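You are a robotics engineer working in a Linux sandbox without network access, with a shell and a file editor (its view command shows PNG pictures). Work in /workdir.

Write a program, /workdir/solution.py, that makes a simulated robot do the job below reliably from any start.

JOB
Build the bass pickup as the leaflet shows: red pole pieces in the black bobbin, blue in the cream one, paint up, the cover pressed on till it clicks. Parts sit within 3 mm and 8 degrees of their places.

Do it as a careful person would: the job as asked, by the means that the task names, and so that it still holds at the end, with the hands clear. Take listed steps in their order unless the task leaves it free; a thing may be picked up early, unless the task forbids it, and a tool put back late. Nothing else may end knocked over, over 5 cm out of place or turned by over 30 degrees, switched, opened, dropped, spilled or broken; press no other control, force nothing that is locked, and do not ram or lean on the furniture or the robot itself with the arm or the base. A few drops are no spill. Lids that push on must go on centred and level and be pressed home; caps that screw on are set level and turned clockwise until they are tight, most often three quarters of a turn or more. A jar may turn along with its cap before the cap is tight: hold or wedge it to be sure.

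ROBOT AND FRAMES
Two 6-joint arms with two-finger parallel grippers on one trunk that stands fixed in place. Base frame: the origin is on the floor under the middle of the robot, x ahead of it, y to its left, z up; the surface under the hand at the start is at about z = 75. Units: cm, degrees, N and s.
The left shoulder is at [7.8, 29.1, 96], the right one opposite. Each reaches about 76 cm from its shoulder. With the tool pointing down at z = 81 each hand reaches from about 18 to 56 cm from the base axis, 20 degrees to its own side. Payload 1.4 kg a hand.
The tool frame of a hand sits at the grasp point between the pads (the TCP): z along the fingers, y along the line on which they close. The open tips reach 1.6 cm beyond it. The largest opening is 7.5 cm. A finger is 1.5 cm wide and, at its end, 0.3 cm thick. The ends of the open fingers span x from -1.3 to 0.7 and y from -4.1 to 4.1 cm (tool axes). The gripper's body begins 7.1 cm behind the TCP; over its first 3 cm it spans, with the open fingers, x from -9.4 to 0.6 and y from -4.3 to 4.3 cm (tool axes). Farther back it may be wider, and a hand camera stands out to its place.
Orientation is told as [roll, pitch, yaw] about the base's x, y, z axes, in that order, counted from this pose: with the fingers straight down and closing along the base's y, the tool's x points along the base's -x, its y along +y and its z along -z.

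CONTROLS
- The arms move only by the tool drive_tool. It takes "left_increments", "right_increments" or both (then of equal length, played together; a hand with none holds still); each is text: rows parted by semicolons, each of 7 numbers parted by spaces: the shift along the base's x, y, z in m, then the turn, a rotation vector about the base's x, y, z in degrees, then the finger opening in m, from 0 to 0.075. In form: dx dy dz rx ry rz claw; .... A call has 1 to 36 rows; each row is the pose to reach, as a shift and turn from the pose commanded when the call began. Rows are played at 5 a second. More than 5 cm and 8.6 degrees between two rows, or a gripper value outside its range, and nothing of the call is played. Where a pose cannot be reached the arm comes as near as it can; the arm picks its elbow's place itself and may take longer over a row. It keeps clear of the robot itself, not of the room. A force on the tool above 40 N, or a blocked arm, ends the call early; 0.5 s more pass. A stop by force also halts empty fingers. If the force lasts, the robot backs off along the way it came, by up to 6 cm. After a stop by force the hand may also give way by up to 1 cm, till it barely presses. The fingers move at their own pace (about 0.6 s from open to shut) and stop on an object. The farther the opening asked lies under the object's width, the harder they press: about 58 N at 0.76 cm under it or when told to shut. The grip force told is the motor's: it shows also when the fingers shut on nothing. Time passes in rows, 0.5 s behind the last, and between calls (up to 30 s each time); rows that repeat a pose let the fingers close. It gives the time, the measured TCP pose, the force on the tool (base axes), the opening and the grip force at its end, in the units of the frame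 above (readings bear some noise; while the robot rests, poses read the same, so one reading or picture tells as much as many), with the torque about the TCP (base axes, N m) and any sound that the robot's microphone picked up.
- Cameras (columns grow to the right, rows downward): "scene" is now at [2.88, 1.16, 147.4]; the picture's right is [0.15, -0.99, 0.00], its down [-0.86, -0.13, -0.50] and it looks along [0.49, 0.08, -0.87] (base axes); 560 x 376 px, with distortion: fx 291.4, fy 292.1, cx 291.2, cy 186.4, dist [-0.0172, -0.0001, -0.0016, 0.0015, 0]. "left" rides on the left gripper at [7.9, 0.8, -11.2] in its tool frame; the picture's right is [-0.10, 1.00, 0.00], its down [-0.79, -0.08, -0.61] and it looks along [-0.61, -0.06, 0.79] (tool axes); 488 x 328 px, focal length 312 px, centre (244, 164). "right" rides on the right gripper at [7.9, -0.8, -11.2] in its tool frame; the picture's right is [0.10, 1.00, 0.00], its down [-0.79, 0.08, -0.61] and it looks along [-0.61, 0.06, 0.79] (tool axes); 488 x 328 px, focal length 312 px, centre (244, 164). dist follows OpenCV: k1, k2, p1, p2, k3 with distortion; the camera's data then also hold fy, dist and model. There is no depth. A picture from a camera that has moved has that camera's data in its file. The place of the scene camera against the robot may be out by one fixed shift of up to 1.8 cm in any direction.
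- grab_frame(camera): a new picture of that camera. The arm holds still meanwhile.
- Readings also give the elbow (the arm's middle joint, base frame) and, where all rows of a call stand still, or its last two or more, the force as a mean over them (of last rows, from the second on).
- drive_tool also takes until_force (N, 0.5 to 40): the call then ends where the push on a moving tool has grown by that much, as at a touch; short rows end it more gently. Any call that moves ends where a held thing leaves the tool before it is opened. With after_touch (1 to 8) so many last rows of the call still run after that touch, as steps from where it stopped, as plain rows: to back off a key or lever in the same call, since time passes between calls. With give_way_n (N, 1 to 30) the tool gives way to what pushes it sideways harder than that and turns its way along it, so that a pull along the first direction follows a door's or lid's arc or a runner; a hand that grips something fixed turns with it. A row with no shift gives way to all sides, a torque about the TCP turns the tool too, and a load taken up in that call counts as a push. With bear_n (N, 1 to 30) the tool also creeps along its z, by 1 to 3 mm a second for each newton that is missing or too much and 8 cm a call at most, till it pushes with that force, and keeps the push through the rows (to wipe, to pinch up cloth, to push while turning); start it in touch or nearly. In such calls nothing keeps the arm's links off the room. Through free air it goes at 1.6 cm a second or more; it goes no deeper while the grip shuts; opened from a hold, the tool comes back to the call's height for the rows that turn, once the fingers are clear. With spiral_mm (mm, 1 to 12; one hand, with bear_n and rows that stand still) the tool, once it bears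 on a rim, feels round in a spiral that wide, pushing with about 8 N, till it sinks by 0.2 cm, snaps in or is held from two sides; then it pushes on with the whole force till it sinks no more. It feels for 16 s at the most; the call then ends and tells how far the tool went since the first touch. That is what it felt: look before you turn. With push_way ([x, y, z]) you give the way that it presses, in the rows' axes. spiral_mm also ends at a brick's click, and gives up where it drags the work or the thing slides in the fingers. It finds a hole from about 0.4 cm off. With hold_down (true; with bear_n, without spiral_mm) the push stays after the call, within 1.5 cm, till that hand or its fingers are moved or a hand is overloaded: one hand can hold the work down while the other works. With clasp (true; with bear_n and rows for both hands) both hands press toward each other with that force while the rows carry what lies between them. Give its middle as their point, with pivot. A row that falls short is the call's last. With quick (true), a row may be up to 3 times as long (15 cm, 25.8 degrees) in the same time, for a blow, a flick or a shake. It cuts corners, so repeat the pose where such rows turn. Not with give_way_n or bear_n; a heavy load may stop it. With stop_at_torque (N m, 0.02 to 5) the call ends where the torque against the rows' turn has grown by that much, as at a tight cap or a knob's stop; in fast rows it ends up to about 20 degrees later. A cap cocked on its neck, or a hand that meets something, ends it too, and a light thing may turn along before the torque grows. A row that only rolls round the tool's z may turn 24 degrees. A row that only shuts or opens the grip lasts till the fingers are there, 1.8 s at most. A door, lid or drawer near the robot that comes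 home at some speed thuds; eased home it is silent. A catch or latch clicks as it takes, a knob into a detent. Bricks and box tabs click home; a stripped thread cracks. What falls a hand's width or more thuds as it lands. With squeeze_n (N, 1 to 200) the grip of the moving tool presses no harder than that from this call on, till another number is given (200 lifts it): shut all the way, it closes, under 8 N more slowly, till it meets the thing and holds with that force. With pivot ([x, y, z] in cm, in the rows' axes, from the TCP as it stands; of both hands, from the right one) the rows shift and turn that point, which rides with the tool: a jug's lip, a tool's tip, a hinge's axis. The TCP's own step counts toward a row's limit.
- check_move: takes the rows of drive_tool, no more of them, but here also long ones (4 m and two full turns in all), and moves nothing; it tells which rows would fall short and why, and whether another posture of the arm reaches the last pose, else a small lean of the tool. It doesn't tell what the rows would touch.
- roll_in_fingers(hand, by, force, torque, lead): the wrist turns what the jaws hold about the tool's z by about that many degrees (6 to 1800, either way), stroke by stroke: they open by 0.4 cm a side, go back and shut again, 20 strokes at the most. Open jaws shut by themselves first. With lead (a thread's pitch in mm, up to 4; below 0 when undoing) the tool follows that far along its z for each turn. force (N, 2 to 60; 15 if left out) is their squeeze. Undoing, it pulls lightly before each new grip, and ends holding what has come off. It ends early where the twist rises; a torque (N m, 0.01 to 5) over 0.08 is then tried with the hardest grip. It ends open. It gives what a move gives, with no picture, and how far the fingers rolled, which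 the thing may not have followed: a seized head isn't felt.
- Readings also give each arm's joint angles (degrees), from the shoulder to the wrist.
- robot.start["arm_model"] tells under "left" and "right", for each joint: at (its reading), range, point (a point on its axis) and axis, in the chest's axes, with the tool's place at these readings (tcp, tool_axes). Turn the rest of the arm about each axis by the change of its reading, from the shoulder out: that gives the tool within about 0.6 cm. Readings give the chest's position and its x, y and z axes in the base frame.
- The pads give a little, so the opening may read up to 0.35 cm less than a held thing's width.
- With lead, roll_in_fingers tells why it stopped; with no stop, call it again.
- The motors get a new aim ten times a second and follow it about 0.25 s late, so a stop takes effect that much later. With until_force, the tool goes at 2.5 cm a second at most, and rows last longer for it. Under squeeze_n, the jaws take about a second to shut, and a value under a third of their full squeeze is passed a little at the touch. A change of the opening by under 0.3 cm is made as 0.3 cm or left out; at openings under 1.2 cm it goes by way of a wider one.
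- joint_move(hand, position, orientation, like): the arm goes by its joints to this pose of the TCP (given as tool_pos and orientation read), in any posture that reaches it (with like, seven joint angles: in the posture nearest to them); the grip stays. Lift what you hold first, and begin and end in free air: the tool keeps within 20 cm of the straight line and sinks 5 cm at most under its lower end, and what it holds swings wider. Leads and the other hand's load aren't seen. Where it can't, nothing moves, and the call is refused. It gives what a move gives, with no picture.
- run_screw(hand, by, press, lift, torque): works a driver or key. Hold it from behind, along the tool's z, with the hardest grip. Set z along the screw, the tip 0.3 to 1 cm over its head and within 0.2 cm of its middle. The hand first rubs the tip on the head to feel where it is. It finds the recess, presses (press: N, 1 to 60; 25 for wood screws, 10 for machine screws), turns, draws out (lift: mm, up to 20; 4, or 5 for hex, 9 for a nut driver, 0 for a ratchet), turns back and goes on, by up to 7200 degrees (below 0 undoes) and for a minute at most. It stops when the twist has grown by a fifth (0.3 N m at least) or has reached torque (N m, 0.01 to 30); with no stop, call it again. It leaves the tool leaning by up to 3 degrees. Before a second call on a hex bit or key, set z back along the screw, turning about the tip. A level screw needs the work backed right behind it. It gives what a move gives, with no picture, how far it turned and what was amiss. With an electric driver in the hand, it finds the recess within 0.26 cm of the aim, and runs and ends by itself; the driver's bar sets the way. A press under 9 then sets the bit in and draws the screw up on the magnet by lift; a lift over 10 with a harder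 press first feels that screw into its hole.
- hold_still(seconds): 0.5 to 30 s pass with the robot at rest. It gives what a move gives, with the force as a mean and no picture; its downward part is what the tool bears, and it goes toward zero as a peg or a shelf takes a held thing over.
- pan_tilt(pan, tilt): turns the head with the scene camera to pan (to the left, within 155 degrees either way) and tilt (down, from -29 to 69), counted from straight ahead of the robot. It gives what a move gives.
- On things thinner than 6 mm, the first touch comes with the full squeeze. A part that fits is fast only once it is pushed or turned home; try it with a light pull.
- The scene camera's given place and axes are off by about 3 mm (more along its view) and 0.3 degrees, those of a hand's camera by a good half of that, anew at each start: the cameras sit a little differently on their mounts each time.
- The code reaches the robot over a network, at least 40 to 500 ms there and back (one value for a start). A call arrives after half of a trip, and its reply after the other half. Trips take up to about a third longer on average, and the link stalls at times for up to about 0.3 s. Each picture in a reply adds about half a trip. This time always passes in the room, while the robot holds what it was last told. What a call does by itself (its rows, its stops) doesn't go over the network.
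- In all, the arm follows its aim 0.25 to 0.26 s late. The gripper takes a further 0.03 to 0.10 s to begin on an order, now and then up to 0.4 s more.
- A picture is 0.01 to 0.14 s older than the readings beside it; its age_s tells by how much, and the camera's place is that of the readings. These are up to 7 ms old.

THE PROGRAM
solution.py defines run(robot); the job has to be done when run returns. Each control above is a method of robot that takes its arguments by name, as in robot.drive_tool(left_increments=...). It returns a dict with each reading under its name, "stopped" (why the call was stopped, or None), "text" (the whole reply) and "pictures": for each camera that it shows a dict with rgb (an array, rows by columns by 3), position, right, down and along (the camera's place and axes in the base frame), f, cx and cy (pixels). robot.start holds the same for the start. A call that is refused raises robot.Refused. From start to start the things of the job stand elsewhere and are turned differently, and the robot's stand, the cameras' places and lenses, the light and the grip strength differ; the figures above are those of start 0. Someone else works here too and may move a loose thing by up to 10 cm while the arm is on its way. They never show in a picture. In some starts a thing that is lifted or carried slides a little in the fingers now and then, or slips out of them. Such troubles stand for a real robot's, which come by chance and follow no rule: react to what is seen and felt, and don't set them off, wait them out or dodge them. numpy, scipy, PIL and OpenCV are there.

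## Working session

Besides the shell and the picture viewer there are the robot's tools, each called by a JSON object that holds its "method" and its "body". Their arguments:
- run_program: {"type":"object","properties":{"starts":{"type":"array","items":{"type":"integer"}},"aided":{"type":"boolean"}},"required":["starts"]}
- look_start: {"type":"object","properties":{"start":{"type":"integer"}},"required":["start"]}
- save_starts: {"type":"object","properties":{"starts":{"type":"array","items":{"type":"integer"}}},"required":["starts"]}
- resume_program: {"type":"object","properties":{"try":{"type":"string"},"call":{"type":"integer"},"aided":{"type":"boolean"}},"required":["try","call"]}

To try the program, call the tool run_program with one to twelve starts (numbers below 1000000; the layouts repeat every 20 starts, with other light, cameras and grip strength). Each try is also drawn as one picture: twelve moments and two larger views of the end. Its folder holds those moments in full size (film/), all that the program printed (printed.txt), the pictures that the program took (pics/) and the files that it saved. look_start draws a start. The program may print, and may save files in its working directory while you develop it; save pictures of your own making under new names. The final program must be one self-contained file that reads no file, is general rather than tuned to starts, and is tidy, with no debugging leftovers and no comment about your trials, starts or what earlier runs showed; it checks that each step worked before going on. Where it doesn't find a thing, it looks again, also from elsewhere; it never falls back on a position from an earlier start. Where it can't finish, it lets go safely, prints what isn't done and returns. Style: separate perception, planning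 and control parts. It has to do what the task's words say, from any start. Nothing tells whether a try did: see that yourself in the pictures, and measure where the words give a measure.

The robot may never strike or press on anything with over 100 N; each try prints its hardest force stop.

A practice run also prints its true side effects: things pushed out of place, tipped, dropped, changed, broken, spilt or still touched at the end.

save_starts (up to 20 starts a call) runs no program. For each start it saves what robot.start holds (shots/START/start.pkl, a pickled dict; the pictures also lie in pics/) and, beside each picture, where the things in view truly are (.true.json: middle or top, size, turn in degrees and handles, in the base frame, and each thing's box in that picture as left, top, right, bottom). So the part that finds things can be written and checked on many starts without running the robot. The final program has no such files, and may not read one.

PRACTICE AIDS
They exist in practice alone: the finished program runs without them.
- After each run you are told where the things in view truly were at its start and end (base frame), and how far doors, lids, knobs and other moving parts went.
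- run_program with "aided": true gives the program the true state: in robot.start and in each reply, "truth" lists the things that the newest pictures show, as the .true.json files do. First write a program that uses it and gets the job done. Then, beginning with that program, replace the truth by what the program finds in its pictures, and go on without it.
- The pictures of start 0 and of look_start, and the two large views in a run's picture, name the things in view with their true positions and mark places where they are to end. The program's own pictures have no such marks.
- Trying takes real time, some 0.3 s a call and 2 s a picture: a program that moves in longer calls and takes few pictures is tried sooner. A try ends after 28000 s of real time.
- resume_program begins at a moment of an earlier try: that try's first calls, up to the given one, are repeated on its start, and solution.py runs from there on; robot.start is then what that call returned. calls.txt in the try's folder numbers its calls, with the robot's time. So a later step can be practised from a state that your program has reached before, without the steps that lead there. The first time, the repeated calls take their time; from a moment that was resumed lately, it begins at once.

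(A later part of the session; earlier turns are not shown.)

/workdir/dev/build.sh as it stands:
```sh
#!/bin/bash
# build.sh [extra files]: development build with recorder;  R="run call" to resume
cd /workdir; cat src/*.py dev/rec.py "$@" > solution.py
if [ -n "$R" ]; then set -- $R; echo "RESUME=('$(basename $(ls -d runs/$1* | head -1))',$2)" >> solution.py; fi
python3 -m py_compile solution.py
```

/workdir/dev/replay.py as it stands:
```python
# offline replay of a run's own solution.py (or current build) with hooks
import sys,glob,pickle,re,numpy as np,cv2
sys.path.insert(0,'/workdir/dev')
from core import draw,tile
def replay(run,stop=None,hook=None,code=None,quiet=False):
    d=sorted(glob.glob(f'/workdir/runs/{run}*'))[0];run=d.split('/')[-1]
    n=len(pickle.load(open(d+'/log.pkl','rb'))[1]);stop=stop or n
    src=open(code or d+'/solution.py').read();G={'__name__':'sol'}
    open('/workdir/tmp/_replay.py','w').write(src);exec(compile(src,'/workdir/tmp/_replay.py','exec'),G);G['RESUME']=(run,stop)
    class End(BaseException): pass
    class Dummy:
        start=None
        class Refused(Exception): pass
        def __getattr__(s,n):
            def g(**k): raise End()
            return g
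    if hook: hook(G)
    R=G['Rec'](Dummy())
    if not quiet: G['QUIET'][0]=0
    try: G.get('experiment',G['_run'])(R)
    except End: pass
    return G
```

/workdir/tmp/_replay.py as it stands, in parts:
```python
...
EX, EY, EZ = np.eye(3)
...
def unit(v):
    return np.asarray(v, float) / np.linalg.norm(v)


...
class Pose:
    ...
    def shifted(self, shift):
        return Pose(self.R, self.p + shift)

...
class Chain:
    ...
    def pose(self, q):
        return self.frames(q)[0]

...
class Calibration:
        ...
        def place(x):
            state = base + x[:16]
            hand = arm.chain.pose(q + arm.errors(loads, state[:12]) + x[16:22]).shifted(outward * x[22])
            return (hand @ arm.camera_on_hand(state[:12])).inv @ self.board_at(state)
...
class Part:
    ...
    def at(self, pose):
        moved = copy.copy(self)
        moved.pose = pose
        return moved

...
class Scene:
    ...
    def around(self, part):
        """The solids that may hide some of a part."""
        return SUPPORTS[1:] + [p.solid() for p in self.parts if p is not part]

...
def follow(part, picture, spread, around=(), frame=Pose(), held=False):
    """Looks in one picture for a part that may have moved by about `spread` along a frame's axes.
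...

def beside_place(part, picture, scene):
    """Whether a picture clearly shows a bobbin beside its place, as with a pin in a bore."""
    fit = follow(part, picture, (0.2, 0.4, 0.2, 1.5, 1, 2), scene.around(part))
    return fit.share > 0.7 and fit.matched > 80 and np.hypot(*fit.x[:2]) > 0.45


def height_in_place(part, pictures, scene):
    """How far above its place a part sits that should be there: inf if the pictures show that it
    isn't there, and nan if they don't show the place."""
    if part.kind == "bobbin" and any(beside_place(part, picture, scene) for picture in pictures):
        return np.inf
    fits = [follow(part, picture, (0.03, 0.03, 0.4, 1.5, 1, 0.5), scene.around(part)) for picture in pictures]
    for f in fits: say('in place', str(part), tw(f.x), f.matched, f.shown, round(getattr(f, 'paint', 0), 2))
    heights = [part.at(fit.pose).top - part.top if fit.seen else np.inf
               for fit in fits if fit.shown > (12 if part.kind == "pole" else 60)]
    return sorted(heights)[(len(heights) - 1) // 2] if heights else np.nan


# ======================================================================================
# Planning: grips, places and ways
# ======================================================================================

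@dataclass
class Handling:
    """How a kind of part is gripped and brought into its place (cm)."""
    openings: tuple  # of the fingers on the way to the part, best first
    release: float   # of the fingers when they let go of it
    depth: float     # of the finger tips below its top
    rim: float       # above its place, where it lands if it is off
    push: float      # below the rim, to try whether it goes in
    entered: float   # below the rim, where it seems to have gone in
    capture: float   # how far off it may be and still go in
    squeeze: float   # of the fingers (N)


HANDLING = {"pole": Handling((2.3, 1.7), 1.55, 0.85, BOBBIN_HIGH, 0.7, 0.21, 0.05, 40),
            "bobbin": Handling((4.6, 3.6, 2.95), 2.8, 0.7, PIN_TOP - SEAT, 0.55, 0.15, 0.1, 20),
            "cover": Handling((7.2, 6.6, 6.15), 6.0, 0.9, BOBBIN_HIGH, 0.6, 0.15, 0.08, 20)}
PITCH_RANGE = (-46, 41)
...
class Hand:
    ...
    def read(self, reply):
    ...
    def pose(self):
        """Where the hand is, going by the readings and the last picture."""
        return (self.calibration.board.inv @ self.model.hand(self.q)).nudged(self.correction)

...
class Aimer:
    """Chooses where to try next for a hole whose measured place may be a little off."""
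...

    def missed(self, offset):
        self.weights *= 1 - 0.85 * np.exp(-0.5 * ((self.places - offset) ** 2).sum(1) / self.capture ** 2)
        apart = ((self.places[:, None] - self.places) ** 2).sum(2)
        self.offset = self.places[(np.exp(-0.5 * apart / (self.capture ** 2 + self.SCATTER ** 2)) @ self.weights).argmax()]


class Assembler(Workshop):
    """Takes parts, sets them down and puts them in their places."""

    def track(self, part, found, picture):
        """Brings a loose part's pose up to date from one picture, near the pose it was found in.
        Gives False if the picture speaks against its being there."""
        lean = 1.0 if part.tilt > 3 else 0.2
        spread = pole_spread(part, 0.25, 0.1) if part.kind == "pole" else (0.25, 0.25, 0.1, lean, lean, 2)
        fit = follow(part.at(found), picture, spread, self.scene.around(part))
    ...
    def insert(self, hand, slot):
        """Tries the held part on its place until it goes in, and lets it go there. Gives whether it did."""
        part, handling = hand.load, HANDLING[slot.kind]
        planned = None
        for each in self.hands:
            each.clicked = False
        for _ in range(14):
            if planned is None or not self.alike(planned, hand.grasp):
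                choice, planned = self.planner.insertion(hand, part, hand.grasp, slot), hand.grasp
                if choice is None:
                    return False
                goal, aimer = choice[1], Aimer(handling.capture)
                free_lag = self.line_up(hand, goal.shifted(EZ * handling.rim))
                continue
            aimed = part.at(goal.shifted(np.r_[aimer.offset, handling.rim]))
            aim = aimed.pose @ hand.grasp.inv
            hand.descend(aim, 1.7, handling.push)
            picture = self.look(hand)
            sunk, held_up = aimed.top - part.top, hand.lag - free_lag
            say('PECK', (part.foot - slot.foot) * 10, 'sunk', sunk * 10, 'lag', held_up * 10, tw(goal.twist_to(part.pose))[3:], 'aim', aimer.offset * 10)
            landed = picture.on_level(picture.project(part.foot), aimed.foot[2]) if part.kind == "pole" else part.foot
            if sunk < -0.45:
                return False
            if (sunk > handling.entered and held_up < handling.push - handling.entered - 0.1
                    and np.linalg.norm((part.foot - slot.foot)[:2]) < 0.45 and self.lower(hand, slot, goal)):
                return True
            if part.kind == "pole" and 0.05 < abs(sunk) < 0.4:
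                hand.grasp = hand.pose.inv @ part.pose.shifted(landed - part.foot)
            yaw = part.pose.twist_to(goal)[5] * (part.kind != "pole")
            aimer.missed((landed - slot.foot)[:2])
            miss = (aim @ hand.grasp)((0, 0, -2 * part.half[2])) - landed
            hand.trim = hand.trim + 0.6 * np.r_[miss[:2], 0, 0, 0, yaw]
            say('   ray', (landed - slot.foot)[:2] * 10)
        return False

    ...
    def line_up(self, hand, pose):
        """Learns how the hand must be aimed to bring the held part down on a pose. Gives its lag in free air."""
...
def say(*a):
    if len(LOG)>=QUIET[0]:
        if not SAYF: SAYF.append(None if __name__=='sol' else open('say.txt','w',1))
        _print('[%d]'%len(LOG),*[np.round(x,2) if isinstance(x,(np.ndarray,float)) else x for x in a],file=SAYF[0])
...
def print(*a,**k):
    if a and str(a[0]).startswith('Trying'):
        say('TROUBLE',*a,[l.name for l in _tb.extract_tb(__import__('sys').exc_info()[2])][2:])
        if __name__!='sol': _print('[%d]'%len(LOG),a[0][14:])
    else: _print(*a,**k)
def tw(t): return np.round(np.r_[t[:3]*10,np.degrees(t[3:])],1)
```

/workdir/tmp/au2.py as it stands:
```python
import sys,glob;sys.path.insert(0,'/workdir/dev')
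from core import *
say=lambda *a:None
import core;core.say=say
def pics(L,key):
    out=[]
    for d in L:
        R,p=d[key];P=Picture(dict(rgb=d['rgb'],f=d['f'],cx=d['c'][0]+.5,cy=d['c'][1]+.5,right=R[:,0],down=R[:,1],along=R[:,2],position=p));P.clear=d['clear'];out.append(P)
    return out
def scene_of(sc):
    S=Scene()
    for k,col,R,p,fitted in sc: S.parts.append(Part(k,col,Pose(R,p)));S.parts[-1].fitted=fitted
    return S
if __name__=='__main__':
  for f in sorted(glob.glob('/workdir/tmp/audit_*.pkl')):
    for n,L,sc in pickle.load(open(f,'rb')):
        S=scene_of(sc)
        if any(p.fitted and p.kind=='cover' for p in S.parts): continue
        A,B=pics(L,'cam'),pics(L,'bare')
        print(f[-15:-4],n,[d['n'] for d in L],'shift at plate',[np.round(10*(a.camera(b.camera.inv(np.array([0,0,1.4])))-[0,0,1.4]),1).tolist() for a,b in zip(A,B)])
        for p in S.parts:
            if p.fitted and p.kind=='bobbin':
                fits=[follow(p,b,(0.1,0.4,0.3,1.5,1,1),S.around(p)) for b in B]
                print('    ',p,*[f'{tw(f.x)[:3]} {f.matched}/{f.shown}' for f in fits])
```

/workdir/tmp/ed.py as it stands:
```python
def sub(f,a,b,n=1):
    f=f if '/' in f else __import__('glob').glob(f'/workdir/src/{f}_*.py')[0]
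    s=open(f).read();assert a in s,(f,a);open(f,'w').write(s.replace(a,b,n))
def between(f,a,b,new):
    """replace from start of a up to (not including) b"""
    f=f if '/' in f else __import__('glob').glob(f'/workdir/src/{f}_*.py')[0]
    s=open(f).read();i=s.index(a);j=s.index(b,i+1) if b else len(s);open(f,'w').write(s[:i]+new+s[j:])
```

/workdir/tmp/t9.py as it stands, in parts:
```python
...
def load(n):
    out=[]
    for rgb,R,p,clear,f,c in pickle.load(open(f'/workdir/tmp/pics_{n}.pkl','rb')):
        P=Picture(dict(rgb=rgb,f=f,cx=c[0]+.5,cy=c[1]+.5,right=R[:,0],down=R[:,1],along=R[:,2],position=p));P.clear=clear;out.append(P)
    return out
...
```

```bash
cd /workdir && cat > tmp/pk3.py <<'E'
import sys,glob,re,numpy as np
for d in sorted(sum([glob.glob(f'/workdir/runs/{r}_*') for r in sys.argv[1:]],[])):
    L=open(d+'/say.txt').read().split('\n');kind=None;o=''
    for i,l in enumerate(L):
        m=re.search(r'PLAN \w+ (\w+).* (left|right) .* yaw (\S+) pitch (\S+)',l)
        if m:
            kind=m[1];side=m[2];pitch=m[4];s=1 if side=='left' else -1
            if kind=='cover': o+=f' | {side[0]}{pitch}:'
        m=re.search(r'\[(\d+)\] PECK \[(.*?)\] sunk (\S+) lag (\S+) \[(.*?)\]',l)
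        if m and kind=='cover':
            rest=[x for x in L[i+1:i+8] if 'grasp' not in x and 'LOOK' not in x]
            e=np.array(m[2].split(),float);t=np.array(m[5].split(),float)
            o+=f" ({e[0]*s:.1f},{e[1]*s:.1f},{t[2]:.1f}°;t{t[0]*s:.0f},{float(m[3]):.0f})"+'OK'*('lowered' in rest[0])
    print(d[14:].replace('start',''),o)
E
python3 tmp/pk3.py 025 026 027 028 029 031
```

```text
025_0  | r0: (-0.6,2.2,0.2°;t-0,-1) (-0.1,-1.1,0.0°;t-0,5)OK
025_11  | r2: (-0.1,0.3,-0.2°;t0,6)OK
025_15 
025_18  | r0: (-0.6,-0.3,0.1°;t-0,-2) (0.8,0.5,0.2°;t-0,-1) (-0.5,-2.0,-0.1°;t-1,-2) (-0.2,-0.2,0.1°;t-1,4)OK
025_2  | r-10: (-0.5,0.5,0.0°;t0,5)OK
025_9  | r-1: (0.4,0.8,-0.3°;t5,2) (1.1,-0.1,-0.0°;t-0,-1) (-0.1,0.3,-0.1°;t7,-2) (0.6,-1.2,0.0°;t-0,-2) (0.1,0.9,-0.2°;t0,5)OK
026_1  | r-20: (-1.0,-1.2,-0.2°;t7,-2) (0.2,0.6,0.2°;t7,-1) (0.6,0.8,-0.2°;t-0,4)OK
026_12 
026_14  | r0: (-0.4,0.2,-0.1°;t0,1) (-0.1,-0.8,-0.1°;t3,-1) (2.1,2.6,-0.2°;t0,-1) (-0.6,0.2,-0.0°;t7,-2) (0.7,1.2,0.3°;t-0,-1) (-0.8,-0.8,0.0°;t-0,5)OK
026_20  | r0: | r0: (0.1,1.5,0.1°;t-5,-2) (0.4,0.2,-0.2°;t-0,5)OK
026_31  | r3: (0.1,-0.2,-0.0°;t1,7)OK
026_35 
027_13  | r0: (-0.2,-0.3,-0.0°;t0,5)OK
027_16  | r-20: (-0.1,0.8,-0.1°;t1,5)OK
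027_17  | r0: (0.7,0.7,-0.1°;t-0,-2) (-0.7,-1.5,0.3°;t7,-2) (0.6,-1.1,0.1°;t-0,-2) (-0.1,0.0,-0.0°;t-0,-1) (0.1,-0.3,-0.2°;t-0,-1) (-0.2,1.8,0.2°;t-0,7)OK
027_19  | r-20: (0.4,-1.1,0.2°;t5,2) (-0.2,0.3,-0.0°;t0,6)OK
027_32  | r-6: (0.6,0.5,-0.0°;t-0,-1) (-0.7,-1.1,0.1°;t5,-1) (-0.5,0.5,-0.1°;t7,-1) (-0.4,-1.4,0.0°;t6,-1) (0.5,1.1,0.0°;t0,7)OK
027_4  | r0: (0.6,0.3,-0.1°;t5,1) (-0.3,0.9,0.1°;t0,6)OK
027_55  | r-25: (0.6,0.1,-0.0°;t-0,8)OK
027_7  | r0: (-0.1,1.2,-0.1°;t5,-1) (-0.5,0.2,-0.1°;t6,-1) (0.3,-0.2,-0.1°;t6,-2) (1.7,-2.2,0.0°;t0,-2) (0.7,-0.3,-0.0°;t7,-2) (0.5,-0.5,-0.0°;t7,-1) (0.1,0.1,-0.1°;t0,5)OK
028_10  | r-10: (-0.4,-0.5,0.1°;t-0,6)OK
028_16  | r-30: (-0.7,-3.3,0.5°;t6,-1) | l-30: (0.4,-1.4,0.2°;t7,-1) | l-30: (1.1,-1.9,-0.1°;t-0,-1) (0.1,-0.5,-0.0°;t-0,4)OK
028_36  | r-30: (0.1,0.4,-0.0°;t0,7)OK
028_5  | r-20: (0.8,0.2,-0.1°;t-0,6)OK
028_6  | r-20: (-0.2,-1.1,0.5°;t6,-2) (0.5,-0.2,-0.0°;t5,-1) (0.1,-0.1,0.8°;t5,-2) | l0: (-0.5,0.8,0.4°;t-4,-2) (0.7,-0.2,-0.0°;t-0,6)OK
029_22 
029_23  | r-30: (0.0,0.5,-0.0°;t0,8)OK
029_28  | r0: (0.1,-0.8,-0.1°;t4,-1) (-0.8,1.6,-0.0°;t-5,-2) (0.1,-0.5,-0.1°;t4,-1) (-1.3,0.7,-0.3°;t0,5)OK
029_41  | r-20: (0.7,-0.5,0.0°;t0,5)OK
029_56 
029_75  | r-24: (0.3,0.5,-0.6°;t3,3)OK
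031_0  | r0: (-0.2,0.9,0.1°;t-0,6)OK
031_22  | r-10: (-0.3,1.1,0.0°;t-0,5)OK
031_4  | r0: (-0.2,0.1,0.1°;t-0,6)OK
031_56  | r-30: (0.3,-0.4,-0.3°;t7,-2) | l-30: (-0.7,-2.1,0.1°;t6,-1) | l-30: | r-30: | l-3: | l-30: (-0.1,1.1,-0.0°;t-0,6)OK
031_7  | r0: (-0.1,0.8,0.0°;t-0,7)OK
031_9  | r0: (-0.0,-0.9,-0.2°;t-0,-2) (0.5,0.8,0.2°;t-0,-2) (0.1,-0.2,-0.1°;t3,3)OK
```

```bash
cd /workdir && (OMP_NUM_THREADS=1 python3 tmp/au.py 031_start9:326 031_start0 031_start22 > tmp/au1.log 2>&1 &) ; OMP_NUM_THREADS=1 python3 tmp/au.py 031_start56 031_start4 031_start7 2>&1 | grep start; cat > tmp/au3.py <<'E'
exec(open('/workdir/tmp/au2.py').read().split("if __name__")[0])
for f in sorted(glob.glob('/workdir/tmp/audit_*.pkl')):
    for n,L,sc in pickle.load(open(f,'rb')):
        S=scene_of(sc)
        if any(p.fitted and p.kind=='cover' for p in S.parts): continue
        A=pics(L,'cam');o=[]
        for p in S.parts:
            if p.fitted and p.kind=='bobbin':
                for b in A:
                    w=follow(p,b,(0.2,0.4,0.2,1.5,1,2),S.around(p));t=follow(p,b,(0.03,0.03,0.4,1.5,1,0.5),S.around(p))
                    if np.hypot(*w.x[:2])>0.3: o+=[f'{p.colour} {tw(w.x)[:3]} {w.matched}/{w.shown} vs {t.matched}/{t.shown};']
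        print(f[-15:-4],n,*o,end='\n' if o else ' | ')
E
python3 tmp/au3.py
```

```text
031_start56 [92, 266, 298, 334, 395, 452, 503, 520]
031_start4 [280, 306, 322]
031_start7 [164, 236, 355, 383, 400]
027_start13 264 | 027_start17 323 | 027_start19 160 | 027_start19 331 | _027_start4 270 | 028_start10 269 | 028_start36 444 | _028_start5 265 | _028_start6 326 | _028_start6 372 | 029_start22 182 black [ 0.4  4.5 -0.9] 31/91 vs 36/103;
029_start23 378 | 029_start28 326 | 029_start41 414 | 029_start56 213 cream [-0.3  9.4  0.7] 157/176 vs 94/180; cream [-1.4  9.1  1.9] 160/184 vs 81/184; black [-0.1 -7.6  1.5] 77/129 vs 69/124;
029_start56 259 cream [-0.3  9.6  0.6] 159/185 vs 99/196; cream [-1.1  9.1  1.5] 172/199 vs 90/199; black [-0.2 -7.2  1.9] 71/120 vs 70/112;
029_start75 397 | _031_start0 273 | _031_start4 280 | 031_start56 92 | 031_start56 266 | 031_start56 298 | 031_start56 334 | 031_start56 395 | 031_start56 452 | _031_start7 164 | _031_start7 236 | _031_start7 355 | _031_start9 274 black [-0.9 -4.7  6.2] 97/128 vs 89/128;
_031_start9 324 black [-0.8 -5.3  6.9] 104/128 vs 89/129;
```

```bash
cd /workdir && cat > tmp/e5.py <<'E'
import sys; sys.path.insert(0,'/workdir/tmp')
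from ed import *
between('f','def beside_place(',None,'''def height_in_place(part, pictures, scene):
    """How far above its place a part sits that should be there: inf if the pictures show that it
    isn't there, and nan if they don't show the place."""
    heights, around = [], scene.around(part)
    for picture in pictures:
        fit = follow(part, picture, (0.03, 0.03, 0.4, 1.5, 1, 0.5), around)
        say('in place', str(part), tw(fit.x), fit.matched, fit.shown, round(getattr(fit, 'paint', 0), 2))
        if part.kind == "bobbin":  # it may also sit just as low with a pin in a bore
            beside = follow(part, picture, (0.2, 0.4, 0.05, 1.5, 1, 2), around)
            if np.hypot(*beside.x[:2]) > 0.6 and beside.matched > max(0.7 * beside.shown, 1.35 * fit.matched, 80):
                return np.inf
        if fit.shown > (12 if part.kind == "pole" else 60):
            heights.append(part.at(fit.pose).top - part.top if fit.seen else np.inf)
    return sorted(heights)[(len(heights) - 1) // 2] if heights else np.nan


''')
between('j','    def missed(self','class Assembler','''    def missed(self, offset, toward):
        """Notes a try in vain. `toward` points to the side on which the hole is, as far as that is known."""
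        away = self.places - offset
        self.weights *= 1 - 0.85 * np.exp(-0.5 * (away ** 2).sum(1) / self.capture ** 2)
        self.weights *= 1 + 0.8 * np.tanh(away @ toward / self.SCATTER)
        apart = ((self.places[:, None] - self.places) ** 2).sum(2)
        chances = np.exp(-0.5 * apart / (self.capture ** 2 + self.SCATTER ** 2)) @ self.weights
        self.offset = self.places[chances.argmax()]


''')
sub('j','''        planned = None
        for each''','''        planned, aimer = None, Aimer(handling.capture)
        for each''')
sub('j','''                goal, aimer = choice[1], Aimer(handling.capture)
                free_lag = self.line_up(hand, goal.shifted(EZ * handling.rim))
                continue
            aimed = part.at(goal.shifted(np.r_[aimer.offset, handling.rim]))
''','''                goal = choice[1]
                nearer = unit((goal @ planned.inv).R[:, 0] * [1, 1, 0]) * handling.nearer
                free_lag = self.line_up(hand, goal.shifted(nearer + EZ * handling.rim))
                continue
            aimed = part.at(goal.shifted(nearer + np.r_[aimer.offset, handling.rim]))
''')
sub('j','''            aimer.missed((landed - slot.foot)[:2])
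''','''            caught_end = -part.pose.R[:2, 2] / 0.08 * (part.kind == "cover")
            aimer.missed((landed - slot.foot - nearer)[:2], caught_end)
''')
sub('g','''    squeeze: float   # of the fingers (N)
''','''    squeeze: float   # of the fingers (N)
    nearer: float    # by which it is aimed toward the camera, which sees only its near end well
''')
sub('g','0.05, 40),','0.05, 40, 0),');sub('g','0.1, 20),','0.1, 20, 0),');sub('g','0.08, 20)}','0.08, 20, 0.06)}')
E
python3 tmp/e5.py; cat > tmp/au4.py <<'E'
exec(open('/workdir/tmp/au2.py').read().split("if __name__")[0])
core.tw=tw
for f in sorted(glob.glob('/workdir/tmp/audit_*.pkl')):
    for n,L,sc in pickle.load(open(f,'rb')):
        S=scene_of(sc)
        if any(p.fitted and p.kind=='cover' for p in S.parts): continue
        A=pics(L,'cam');h=[(str(p),round(height_in_place(p,A,S),2)) for p in S.parts if p.fitted]
        print(f[-15:-4],n,[x for x in h if not x[1]<0.15],end=' | ')
E
python3 tmp/au4.py; dev/build.sh
```

```text
027_start13 264 [] | 027_start17 323 [('red pole', np.float64(0.15))] | 027_start19 160 [] | 027_start19 331 [] | _027_start4 270 [] | 028_start10 269 [] | 028_start36 444 [] | _028_start5 265 [] | _028_start6 326 [] | _028_start6 372 [('red pole', np.float64(0.16))] | 029_start22 182 [('black bobbin', inf), ('red pole', inf), ('red pole', inf), ('red pole', inf)] | 029_start23 378 [] | 029_start28 326 [] | 029_start41 414 [] | 029_start56 213 [('cream bobbin', inf), ('blue pole', inf)] | 029_start56 259 [('cream bobbin', inf)] | 029_start75 397 [] | _031_start0 273 [] | _031_start4 280 [] | 031_start56 92 [] | 031_start56 266 [] | 031_start56 298 [] | 031_start56 334 [] | 031_start56 395 [] | 031_start56 452 [('cream bobbin', nan), ('blue pole', nan), ('blue pole', nan), ('blue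 pole', nan), ('blue pole', nan)] | _031_start7 164 [] | _031_start7 236 [] | _031_start7 355 [] | _031_start9 274 [('red pole', np.float64(0.19))] | _031_start9 324 [('red pole', np.float64(0.17))] | 
```

{"method": "run_program", "body": {"starts": [111,112,113,114,117,118,119,101,103,108]}}

```text
start 111: the program ran to its end; ended at 866 s after 427 calls; force stops 0; side effects: none; picture: runs/032_start111/film.png
truly, at the start (base frame, cm): wound bobbin middle [35.5, 23.4, 76.6], turned -15.0 degrees; pole piece middle [31.8, 32.3, 76.1], turned -90.0 degrees; pole piece middle [36.7, 27.7, 77.0], turned -170.0 degrees; wound bobbin middle [45.7, 19.5, 76.2], turned -94.0 degrees; pole piece middle [44.6, -19.1, 77.0], turned 69.0 degrees; pickup cover middle [31.4, -27.0, 76.6], turned -27.0 degrees; pickup baseplate middle [34.2, 3.0, 76.9], turned -90.0 degrees; pickup work board middle [34.2, 3.0, 75.9], turned -90.0 degrees; pickup leaflet middle [56.0, -8.7, 88.1], turned -90.0 degrees; paper roll middle [52.5, 20.5, 77.8], turned 180.0 degrees; staple strip middle [53.0, 29.0, 75.5], turned -90.0 degrees; pencil middle [59.0, 37.5, 75.3], turned -90.0 degrees
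truly, at the end (base frame, cm): wound bobbin middle [35.4, 3.0, 76.8], turned -90.0 degrees; pole piece middle [35.3, 2.0, 77.3], turned -169.0 degrees; pole piece middle [35.3, 0.1, 77.3], turned 118.0 degrees; pole piece middle [35.4, 3.9, 77.3], turned 179.0 degrees; pole piece middle [35.4, 5.9, 77.3], turned 73.0 degrees; wound bobbin middle [33.0, 3.0, 76.8], turned 90.0 degrees; pole piece middle [33.0, 3.9, 77.3], turned -30.0 degrees; pole piece middle [33.0, 5.8, 77.3], turned 121.0 degrees; pole piece middle [33.0, 2.0, 77.3], turned -121.0 degrees; pole piece middle [32.9, 0.1, 77.3], turned -53.0 degrees; pickup cover middle [34.2, 3.0, 77.3], turned 90.0 degrees; staple strip middle [53.0, 29.0, 75.5], turned -90.0 degrees; letter middle [56.8, -45.0, 75.2], turned -178.0 degrees; letter middle [56.8, -45.0, 75.1], turned 180.0 degrees; label cassette middle [57.0, 52.0, 77.4], turned -90.0 degrees; paper roll middle [52.5, 20.5, 77.8], turned 180.0 degrees
truly, parts that move: heavy stapler lever turns from 0 (shut) to 32 (open) degrees: -0 at the start, -0 to -0 on the way, -0 at the end; hole punch lever turns from 0 (shut) to 34 (open) degrees: -0 at the start, -0 to -0 on the way, -0 at the end; heavy stapler staple magazine slides from 0 (shut) to 85 (open) mm: 0 at the start, 0 to 0 on the way, 0 at the end; hole punch chad tray slides from 0 (shut) to 120 (open) mm: 0 at the start, 0 to 0 on the way, 0 at the end
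The pickup is built.

start 112: the program ran to its end; ended at 719 s after 328 calls; force stops 0; side effects: none; picture: runs/032_start112/film.png
truly, at the start (base frame, cm): wound bobbin middle [46.4, 24.2, 76.1], turned 96.0 degrees; pole piece middle [34.2, 32.9, 76.1], turned 130.0 degrees; pole piece middle [27.2, 27.0, 77.0], turned -16.0 degrees; pole piece middle [27.0, 9.7, 77.0], turned -144.0 degrees; wound bobbin middle [27.3, 36.0, 75.6], turned 57.0 degrees; pole piece middle [25.2, -21.2, 77.0], turned 164.0 degrees; pole piece middle [22.6, -0.7, 76.1], turned 49.0 degrees; pole piece middle [43.4, -21.5, 77.0], turned -20.0 degrees; pole piece middle [44.4, 0.0, 77.0], turned 175.0 degrees; pickup cover middle [34.2, -26.7, 76.6], turned -97.0 degrees; pickup baseplate middle [34.2, 3.0, 76.9], turned -90.0 degrees; pickup work board middle [34.2, 3.0, 75.9], turned -90.0 degrees; pickup leaflet middle [55.7, -10.5, 88.1], turned -93.0 degrees; paper roll middle [52.5, 20.5, 77.8], turned 180.0 degrees; staple strip middle [53.0, 29.0, 75.5], turned -90.0 degrees; adding machine zero key middle [67.9, -20.1, 78.1], slid to -0.0 (shut 0.0, open 0.3)
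truly, at the end (base frame, cm): wound bobbin middle [35.4, 3.0, 76.8], turned -90.0 degrees; pole piece middle [35.3, 3.9, 77.3], turned -121.0 degrees; pole piece middle [35.4, 0.1, 77.3], turned 46.0 degrees; pole piece middle [35.4, 2.1, 77.3], turned -67.0 degrees; pole piece middle [35.3, 5.9, 77.3], turned -169.0 degrees; wound bobbin middle [33.0, 3.0, 76.8], turned -90.0 degrees; pole piece middle [32.9, 3.9, 77.3], turned -124.0 degrees; pole piece middle [32.9, 0.1, 77.3], turned 68.0 degrees; pole piece middle [33.0, 5.8, 77.3], turned -40.0 degrees; pole piece middle [33.0, 2.0, 77.3], turned -133.0 degrees; pickup cover middle [34.2, 3.0, 77.3], turned -90.0 degrees; staple strip middle [53.0, 29.0, 75.5], turned -90.0 degrees; label cassette middle [57.0, 52.0, 77.4], turned -90.0 degrees; paper roll middle [52.5, 20.5, 77.8], turned 180.0 degrees; pencil middle [59.0, 42.3, 75.3], turned -90.0 degrees; pencil middle [59.0, 39.9, 75.3], turned -90.0 degrees
truly, parts that move: adding machine zero key slides from 0 (shut) to 3 (open) mm: -0 at the start, -0 to -0 on the way, -0 at the end; adding machine total key slides from 0 (shut) to 3 (open) mm: -0 at the start, -0 to -0 on the way, -0 at the end; adding machine one key slides from 0 (shut) to 3 (open) mm: -0 at the start, -0 to -0 on the way, -0 at the end
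The pickup is built.

start 113: the program ran to its end; ended at 658 s after 360 calls; force stops 0; side effects: none; picture: runs/032_start113/film.png
truly, at the start (base frame, cm): wound bobbin middle [36.7, 31.8, 76.2], turned 94.0 degrees; pole piece middle [30.1, 28.6, 77.0], turned -95.0 degrees; pole piece middle [43.1, 18.5, 77.0], turned 50.0 degrees; pole piece middle [36.2, 19.0, 77.0], turned 150.0 degrees; pole piece middle [42.8, 13.7, 77.0], turned -88.0 degrees; wound bobbin middle [41.0, 23.6, 76.6], turned -168.0 degrees; pole piece middle [26.9, -22.5, 77.0], turned -141.0 degrees; pole piece middle [41.6, -21.5, 77.0], turned -19.0 degrees; pole piece middle [28.4, -26.2, 76.1], turned -142.0 degrees; pole piece middle [38.5, -20.5, 77.0], turned -161.0 degrees; pickup cover middle [38.2, -13.5, 77.0], turned -90.0 degrees; pickup baseplate middle [34.2, 3.0, 76.9], turned -90.0 degrees; pickup work board middle [34.2, 3.0, 75.9], turned -90.0 degrees; pickup leaflet middle [55.6, -7.2, 88.1], turned -89.0 degrees; paper roll middle [52.5, 20.5, 77.8], turned 180.0 degrees; staple strip middle [53.0, 29.0, 75.5], turned -90.0 degrees
truly, at the end (base frame, cm): wound bobbin middle [35.4, 3.0, 76.8], turned -90.0 degrees; pole piece middle [35.4, 0.2, 77.3], turned -168.0 degrees; pole piece middle [35.4, 4.0, 77.3], turned -50.0 degrees; pole piece middle [35.4, 2.1, 77.3], turned 97.0 degrees; pole piece middle [35.4, 5.8, 77.3], turned -89.0 degrees; wound bobbin middle [33.0, 3.0, 76.8], turned 90.0 degrees; pole piece middle [33.0, 4.0, 77.3], turned -96.0 degrees; pole piece middle [33.0, 0.2, 77.3], turned -14.0 degrees; pole piece middle [33.0, 5.9, 77.3], turned -53.0 degrees; pole piece middle [33.0, 2.1, 77.3], turned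 -77.0 degrees; pickup cover middle [34.2, 3.0, 77.3], turned -90.0 degrees; staple strip middle [53.0, 29.0, 75.5], turned -90.0 degrees; label cassette middle [57.0, 52.0, 77.4], turned -90.0 degrees; letter middle [56.8, -45.0, 75.2], turned -178.0 degrees; letter middle [56.8, -45.0, 75.1], turned 180.0 degrees; paper roll middle [52.5, 20.5, 77.8], turned 180.0 degrees
truly, parts that move: adding machine total key slides from 0 (shut) to 3 (open) mm: -0 at the start, -0 to -0 on the way, -0 at the end; adding machine zero key slides from 0 (shut) to 3 (open) mm: -0 at the start, -0 to -0 on the way, -0 at the end; adding machine one key slides from 0 (shut) to 3 (open) mm: -0 at the start, -0 to -0 on the way, -0 at the end
[46] the black bobbin isn't where it was.
The pickup is built.

start 114: the program ran to its end; ended at 845 s after 416 calls; force stops 0; side effects: none; picture: runs/032_start114/film.png
truly, at the start (base frame, cm): wound bobbin middle [42.8, 15.2, 76.6], turned -13.0 degrees; pole piece middle [25.8, 12.6, 77.0], turned -144.0 degrees; pole piece middle [28.3, 27.0, 76.1], turned 100.0 degrees; pole piece middle [41.0, 22.7, 77.0], turned -158.0 degrees; pole piece middle [25.1, -0.7, 77.0], turned 117.0 degrees; wound bobbin middle [35.0, 14.5, 76.6], turned -90.0 degrees; pole piece middle [31.9, -29.2, 75.5], turned 176.0 degrees; pole piece middle [31.3, -32.5, 76.1], turned 55.0 degrees; pickup cover middle [38.2, -18.5, 77.0], turned -90.0 degrees; pickup baseplate middle [34.2, -2.0, 76.9], turned -90.0 degrees; pickup work board middle [34.2, -2.0, 75.9], turned -90.0 degrees; pickup leaflet middle [55.7, -11.4, 88.1], turned -90.0 degrees; paper roll middle [52.5, 15.5, 77.8], turned 180.0 degrees; adding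 machine zero key middle [67.9, -25.1, 78.1], slid to -0.0 (shut 0.0, open 0.3); adding machine total key middle [67.9, -27.9, 78.1], slid to -0.0 (shut 0.0, open 0.3); adding machine one key middle [70.6, -22.3, 78.7], slid to -0.0 (shut 0.0, open 0.3)
truly, at the end (base frame, cm): wound bobbin middle [35.5, -2.1, 76.8], turned -90.0 degrees; pole piece middle [35.5, -1.1, 77.3], turned -166.0 degrees; pole piece middle [35.5, -4.9, 77.3], turned -4.0 degrees; pole piece middle [35.5, -3.0, 77.3], turned 142.0 degrees; pole piece middle [35.5, 0.8, 77.3], turned 100.0 degrees; wound bobbin middle [33.0, -2.1, 76.8], turned -90.0 degrees; pole piece middle [33.0, -1.1, 77.3], turned -49.0 degrees; pole piece middle [33.0, -4.9, 77.3], turned 107.0 degrees; pickup cover middle [34.2, -2.0, 77.3], turned -90.0 degrees; staple strip middle [53.0, 24.0, 75.5], turned -90.0 degrees; pencil middle [59.0, 37.3, 75.3], turned -90.0 degrees; pencil middle [59.0, 34.9, 75.3], turned -90.0 degrees; letter middle [56.8, -50.0, 75.2], turned -178.0 degrees; letter middle [56.8, -50.0, 75.1], turned 180.0 degrees; pencil middle [59.0, 32.5, 75.3], turned -90.0 degrees; paper roll middle [52.5, 15.5, 77.8], turned 180.0 degrees
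truly, parts that move: adding machine zero key slides from 0 (shut) to 3 (open) mm: -0 at the start, -0 to -0 on the way, -0 at the end; adding machine total key slides from 0 (shut) to 3 (open) mm: -0 at the start, -0 to -0 on the way, -0 at the end; adding machine one key slides from 0 (shut) to 3 (open) mm: -0 at the start, -0 to -0 on the way, -0 at the end
The pickup is built.

start 117: the program ran to its end; ended at 757 s after 383 calls; force stops 0; side effects: none; picture: runs/032_start117/film.png
truly, at the start (base frame, cm): wound bobbin middle [41.8, 29.1, 75.6], turned -41.0 degrees; pole piece middle [57.2, 10.2, 76.1], turned 51.0 degrees; pole piece middle [53.2, 17.0, 77.0], turned -133.0 degrees; pole piece middle [34.7, 7.9, 77.0], turned 22.0 degrees; pole piece middle [50.6, -5.6, 77.0], turned 123.0 degrees; wound bobbin middle [46.6, 10.2, 76.6], turned 25.0 degrees; pole piece middle [46.8, -34.1, 75.5], turned -180.0 degrees; pole piece middle [43.9, -36.1, 76.1], turned 110.0 degrees; pole piece middle [33.2, -19.7, 76.1], turned 35.0 degrees; pole piece middle [34.3, -35.5, 76.1], turned -142.0 degrees; pickup cover middle [48.2, -23.5, 77.0], turned -90.0 degrees; pickup baseplate middle [44.2, -7.0, 76.9], turned -90.0 degrees; pickup work board middle [44.2, -7.0, 75.9], turned -90.0 degrees; pickup leaflet middle [65.0, -16.0, 88.1], turned -90.0 degrees; paper roll middle [62.5, 10.5, 77.8], turned 180.0 degrees; staple strip middle [63.0, 19.0, 75.5], turned -90.0 degrees
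truly, at the end (base frame, cm): wound bobbin middle [45.4, -7.0, 76.8], turned -90.0 degrees; pole piece middle [45.4, -4.2, 77.3], turned -14.0 degrees; pole piece middle [45.4, -9.8, 77.3], turned -164.0 degrees; pole piece middle [45.4, -6.1, 77.3], turned 31.0 degrees; pole piece middle [45.4, -7.9, 77.3], turned 169.0 degrees; wound bobbin middle [43.1, -7.0, 76.8], turned -90.0 degrees; pole piece middle [43.0, -4.1, 77.3], turned 153.0 degrees; pole piece middle [43.0, -6.0, 77.3], turned 171.0 degrees; pickup cover middle [44.2, -7.0, 77.3], turned -90.0 degrees
truly, parts that move: adding machine total key slides from 0 (shut) to 3 (open) mm: -0 at the start, -0 to -0 on the way, -0 at the end; adding machine zero key slides from 0 (shut) to 3 (open) mm: -0 at the start, -0 to -0 on the way, -0 at the end; adding machine two key slides from 0 (shut) to 3 (open) mm: -0 at the start, -0 to -0 on the way, -0 at the end
The pickup is built.

start 118: the program ran to its end; ended at 577 s after 311 calls; force stops 0; side effects: none; picture: runs/032_start118/film.png
truly, at the start (base frame, cm): wound bobbin middle [40.5, 10.8, 76.6], turned 11.0 degrees; pole piece middle [53.1, 7.0, 76.1], turned 108.0 degrees; pole piece middle [51.8, 14.9, 76.1], turned -92.0 degrees; pole piece middle [27.7, 17.6, 76.1], turned -135.0 degrees; pole piece middle [38.1, 2.6, 77.0], turned -4.0 degrees; wound bobbin middle [39.8, 19.5, 76.4], turned -166.0 degrees; pole piece middle [27.5, -33.1, 76.1], turned 155.0 degrees; pole piece middle [27.1, -29.3, 76.1], turned 39.0 degrees; pole piece middle [27.3, -23.3, 76.1], turned 26.0 degrees; pole piece middle [29.9, -34.6, 76.1], turned -12.0 degrees; pickup cover middle [43.2, -23.5, 77.0], turned -90.0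 degrees; pickup baseplate middle [39.2, -7.0, 76.9], turned -90.0 degrees; pickup work board middle [39.2, -7.0, 75.9], turned -90.0 degrees; pickup leaflet middle [59.4, -15.0, 88.1], turned -90.0 degrees; label cassette middle [62.0, 42.0, 77.4], turned -90.0 degrees; parcel middle [59.2, 62.0, 78.5], turned -90.0 degrees
truly, at the end (base frame, cm): wound bobbin middle [40.4, -7.1, 76.8], turned -90.0 degrees; pole piece middle [40.4, -4.3, 77.3], turned 103.0 degrees; pole piece middle [40.4, -9.9, 77.3], turned -124.0 degrees; pole piece middle [40.4, -6.1, 77.3], turned -151.0 degrees; pole piece middle [40.3, -8.0, 77.3], turned -3.0 degrees; wound bobbin middle [38.1, -7.1, 76.8], turned 90.0 degrees; pole piece middle [38.1, -8.0, 77.3], turned 88.0 degrees; pole piece middle [38.1, -10.0, 77.3], turned 122.0 degrees; pickup cover middle [39.2, -7.0, 77.3], turned -90.0 degrees; label cassette middle [62.0, 42.0, 77.4], turned -90.0 degrees; pickup baseplate middle [39.2, -7.0, 76.9], turned -90.0 degrees
truly, parts that move: adding machine plus key slides from 0 (shut) to 3 (open) mm: -0 at the start, -0 to -0 on the way, -0 at the end; adding machine seven key slides from 0 (shut) to 3 (open) mm: -0 at the start, -0 to -0 on the way, -0 at the end
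The pickup is built.

start 119: the program ran to its end; ended at 834 s after 370 calls; force stops 0; side effects: none; picture: runs/032_start119/film.png
truly, at the start (base frame, cm): wound bobbin middle [49.5, 26.3, 76.6], turned 75.0 degrees; pole piece middle [37.4, 27.3, 77.0], turned -142.0 degrees; pole piece middle [48.0, 33.1, 77.0], turned -24.0 degrees; pole piece middle [31.8, 37.8, 76.1], turned -131.0 degrees; pole piece middle [35.7, 21.8, 77.0], turned 65.0 degrees; wound bobbin middle [38.9, 36.5, 76.2], turned -117.0 degrees; pole piece middle [29.4, 8.4, 77.0], turned -153.0 degrees; pole piece middle [32.0, -19.0, 76.1], turned 57.0 degrees; pole piece middle [27.6, 4.5, 75.5], turned 92.0 degrees; pole piece middle [47.0, 7.5, 77.0], turned 117.0 degrees; pickup cover middle [43.2, -8.5, 77.0], turned -90.0 degrees; pickup baseplate middle [39.2, 8.0, 76.9], turned -90.0 degrees; pickup work board middle [39.2, 8.0, 75.9], turned -90.0 degrees; pickup leaflet middle [60.6, -1.2, 88.1], turned -88.0 degrees; paper roll middle [57.5, 25.5, 77.8], turned 180.0 degrees; staple strip middle [58.0, 34.0, 75.5], turned -90.0 degrees
truly, at the end (base frame, cm): wound bobbin middle [40.3, 8.0, 76.8], turned -90.0 degrees; pole piece middle [40.3, 7.0, 77.3], turned 144.0 degrees; pole piece middle [40.3, 5.2, 77.3], turned -110.0 degrees; pole piece middle [40.3, 10.8, 77.3], turned 137.0 degrees; pole piece middle [40.3, 8.9, 77.3], turned 3.0 degrees; wound bobbin middle [38.0, 8.0, 76.8], turned 90.0 degrees; pole piece middle [37.9, 10.9, 77.3], turned -171.0 degrees; pole piece middle [38.0, 7.0, 77.3], turned 69.0 degrees; pole piece middle [37.9, 5.2, 77.3], turned 110.0 degrees; pole piece middle [38.0, 8.9, 77.3], turned 156.0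 degrees; pickup cover middle [39.2, 8.0, 77.3], turned -90.0 degrees; staple strip middle [58.0, 34.0, 75.5], turned -90.0 degrees; tax form middle [33.5, -77.0, 75.6], its own corners [[17.1, -71.0, 73.5], [23.6, -91.6, 75.1], [50.1, -83.0, 75.8], [43.4, -62.4, 75.8]], 100% lying open; paper roll middle [57.5, 25.5, 77.8], turned 180.0 degrees; wad of receipts middle [43.0, -72.0, 75.4], turned -76.0 degrees; pickup baseplate middle [39.2, 8.0, 76.9], turned -90.0 degrees
truly, parts that move: adding machine zero key slides from 0 (shut) to 3 (open) mm: -0 at the start, -0 to -0 on the way, -0 at the end; adding machine one key slides from 0 (shut) to 3 (open) mm: -0 at the start, -0 to -0 on the way, -0 at the end
The pickup is built.

start 101: the program ran to its end; ended at 917 s after 421 calls; force stops 0; side effects: none; picture: runs/032_start101/film.png
truly, at the start (base frame, cm): wound bobbin middle [44.4, 26.4, 76.3], turned -98.0 degrees; pole piece middle [51.2, 26.3, 76.1], turned -39.0 degrees; pole piece middle [53.8, 21.5, 77.0], turned 98.0 degrees; pole piece middle [40.3, 17.2, 77.0], turned 171.0 degrees; pole piece middle [59.1, 2.5, 77.0], turned 28.0 degrees; wound bobbin middle [50.0, 14.5, 76.6], turned -90.0 degrees; pole piece middle [38.8, -9.5, 77.0], turned -16.0 degrees; pole piece middle [37.6, -3.8, 75.5], turned 87.0 degrees; pole piece middle [43.5, -31.9, 76.1], turned 131.0 degrees; pole piece middle [60.8, -11.5, 75.5], turned 88.0 degrees; pickup cover middle [53.2, -18.5, 77.0], turned -90.0 degrees; pickup baseplate middle [49.2, -2.0, 76.9], turned -90.0 degrees; pickup work board middle [49.2, -2.0, 75.9], turned -90.0 degrees; pickup leaflet middle [70.0, -11.0, 88.1], turned -90.0 degrees
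truly, at the end (base frame, cm): wound bobbin middle [50.4, -2.0, 76.8], turned 90.0 degrees; pole piece middle [50.4, -4.9, 77.3], turned -73.0 degrees; pole piece middle [50.4, -3.0, 77.3], turned 56.0 degrees; pole piece middle [50.4, -1.1, 77.3], turned 143.0 degrees; pole piece middle [50.4, 0.9, 77.3], turned -7.0 degrees; wound bobbin middle [48.0, -2.0, 76.8], turned -90.0 degrees; pole piece middle [48.0, -1.1, 77.3], turned 1.0 degrees; pole piece middle [48.0, 0.8, 77.3], turned 170.0 degrees; pole piece middle [48.0, -3.0, 77.3], turned -178.0 degrees; pickup cover middle [49.2, -2.0, 77.3], turned -90.0 degrees
truly, parts that move: adding machine plus key slides from 0 (shut) to 3 (open) mm: -0 at the start, -0 to -0 on the way, -0 at the end; adding machine minus key slides from 0 (shut) to 3 (open) mm: -0 at the start, -0 to -0 on the way, -0 at the end
[222] the blue pole isn't where it was.
The pickup is built.

start 103: the program ran to its end; ended at 867 s after 392 calls; force stops 0; side effects: none; picture: runs/032_start103/film.png
truly, at the start (base frame, cm): wound bobbin middle [48.7, 33.7, 76.6], turned -19.0 degrees; pole piece middle [35.7, 30.0, 77.0], turned 113.0 degrees; pole piece middle [49.8, 28.0, 77.0], turned -144.0 degrees; pole piece middle [36.9, 34.9, 76.1], turned -121.0 degrees; pole piece middle [55.8, 19.9, 75.5], turned 94.0 degrees; wound bobbin middle [45.0, 24.5, 76.6], turned -90.0 degrees; pole piece middle [34.3, 8.6, 77.0], turned 162.0 degrees; pole piece middle [38.3, -22.7, 76.1], turned -14.0 degrees; pole piece middle [32.4, -21.2, 76.1], turned -100.0 degrees; pole piece middle [48.3, -20.1, 76.1], turned -175.0 degrees; pickup cover middle [48.2, -8.5, 77.0], turned -90.0 degrees; pickup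 baseplate middle [44.2, 8.0, 76.9], turned -90.0 degrees; pickup work board middle [44.2, 8.0, 75.9], turned -90.0 degrees; pickup leaflet middle [64.5, -2.0, 88.1], turned -89.0 degrees; paper roll middle [62.5, 25.5, 77.8], turned 180.0 degrees; staple strip middle [63.0, 34.0, 75.5], turned -90.0 degrees
truly, at the end (base frame, cm): wound bobbin middle [45.4, 8.0, 76.8], turned -90.0 degrees; pole piece middle [45.4, 5.2, 77.3], turned 81.0 degrees; pole piece middle [45.4, 7.1, 77.3], turned 128.0 degrees; pole piece middle [45.4, 9.0, 77.3], turned 158.0 degrees; pole piece middle [45.4, 10.8, 77.3], turned 1.0 degrees; wound bobbin middle [43.0, 8.0, 76.8], turned 90.0 degrees; pole piece middle [43.0, 10.8, 77.3], turned 126.0 degrees; pole piece middle [43.0, 8.9, 77.3], turned 19.0 degrees; pole piece middle [43.1, 5.2, 77.3], turned -61.0 degrees; pole piece middle [43.0, 7.0, 77.3], turned -142.0 degrees; pickup cover middle [44.2, 8.0, 77.3], turned -90.0 degrees
truly, parts that move: adding machine total key slides from 0 (shut) to 3 (open) mm: -0 at the start, -0 to -0 on the way, -0 at the end; adding machine zero key slides from 0 (shut) to 3 (open) mm: -0 at the start, -0 to -0 on the way, -0 at the end
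The pickup is built.

start 108: the program ran to its end; ended at 771 s after 390 calls; force stops 0; side effects: none; picture: runs/032_start108/film.png
truly, at the start (base frame, cm): wound bobbin middle [38.0, 24.8, 75.6], turned 136.0 degrees; pole piece middle [35.8, 9.1, 77.0], turned -45.0 degrees; pole piece middle [36.5, 14.5, 77.0], turned 158.0 degrees; pole piece middle [51.2, 18.0, 77.0], turned -87.0 degrees; pole piece middle [32.5, -1.8, 76.1], turned 125.0 degrees; wound bobbin middle [46.1, 13.4, 76.6], turned 59.0 degrees; pole piece middle [38.4, -18.1, 77.0], turned -90.0 degrees; pole piece middle [40.0, -30.5, 77.0], turned 65.0 degrees; pole piece middle [55.8, -25.0, 75.5], turned 91.0 degrees; pole piece middle [36.7, -32.1, 77.0], turned 115.0 degrees; pickup cover middle [48.2, -23.5, 77.0], turned -90.0 degrees; pickup baseplate middle [44.2, -7.0, 76.9], turned -90.0 degrees; pickup work board middle [44.2, -7.0, 75.9], turned -90.0 degrees; pickup leaflet middle [65.0, -16.0, 88.1], turned -90.0 degrees; paper roll middle [62.5, 10.5, 77.8], turned 180.0 degrees; staple strip middle [63.0, 19.0, 75.5], turned -90.0 degrees
truly, at the end (base frame, cm): wound bobbin middle [45.4, -6.9, 76.8], turned 90.0 degrees; pole piece middle [45.4, -4.1, 77.3], turned -80.0 degrees; pole piece middle [45.3, -6.0, 77.3], turned 144.0 degrees; pole piece middle [45.3, -7.9, 77.3], turned 137.0 degrees; wound bobbin middle [43.0, -7.0, 76.8], turned -90.0 degrees; pole piece middle [42.9, -8.0, 77.3], turned -49.0 degrees; pole piece middle [43.0, -6.1, 77.3], turned -148.0 degrees; pickup cover middle [44.2, -7.0, 77.3], turned -90.0 degrees
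truly, parts that move: adding machine total key slides from 0 (shut) to 3 (open) mm: -0 at the start, -0 to -0 on the way, -0 at the end; adding machine zero key slides from 0 (shut) to 3 (open) mm: -0 at the start, -0 to -0 on the way, -0 at the end; adding machine one key slides from 0 (shut) to 3 (open) mm: -0 at the start, -0 to -0 on the way, -0 at the end; pencil sharpener shavings tray slides from 0 (shut) to 85 (open) mm: 0 at the start, 0 to 0 on the way, 0 at the end; heavy stapler staple magazine slides from 0 (shut) to 85 (open) mm: 0 at the start, 0 to 0 on the way, 0 at the end
The pickup is built.
```

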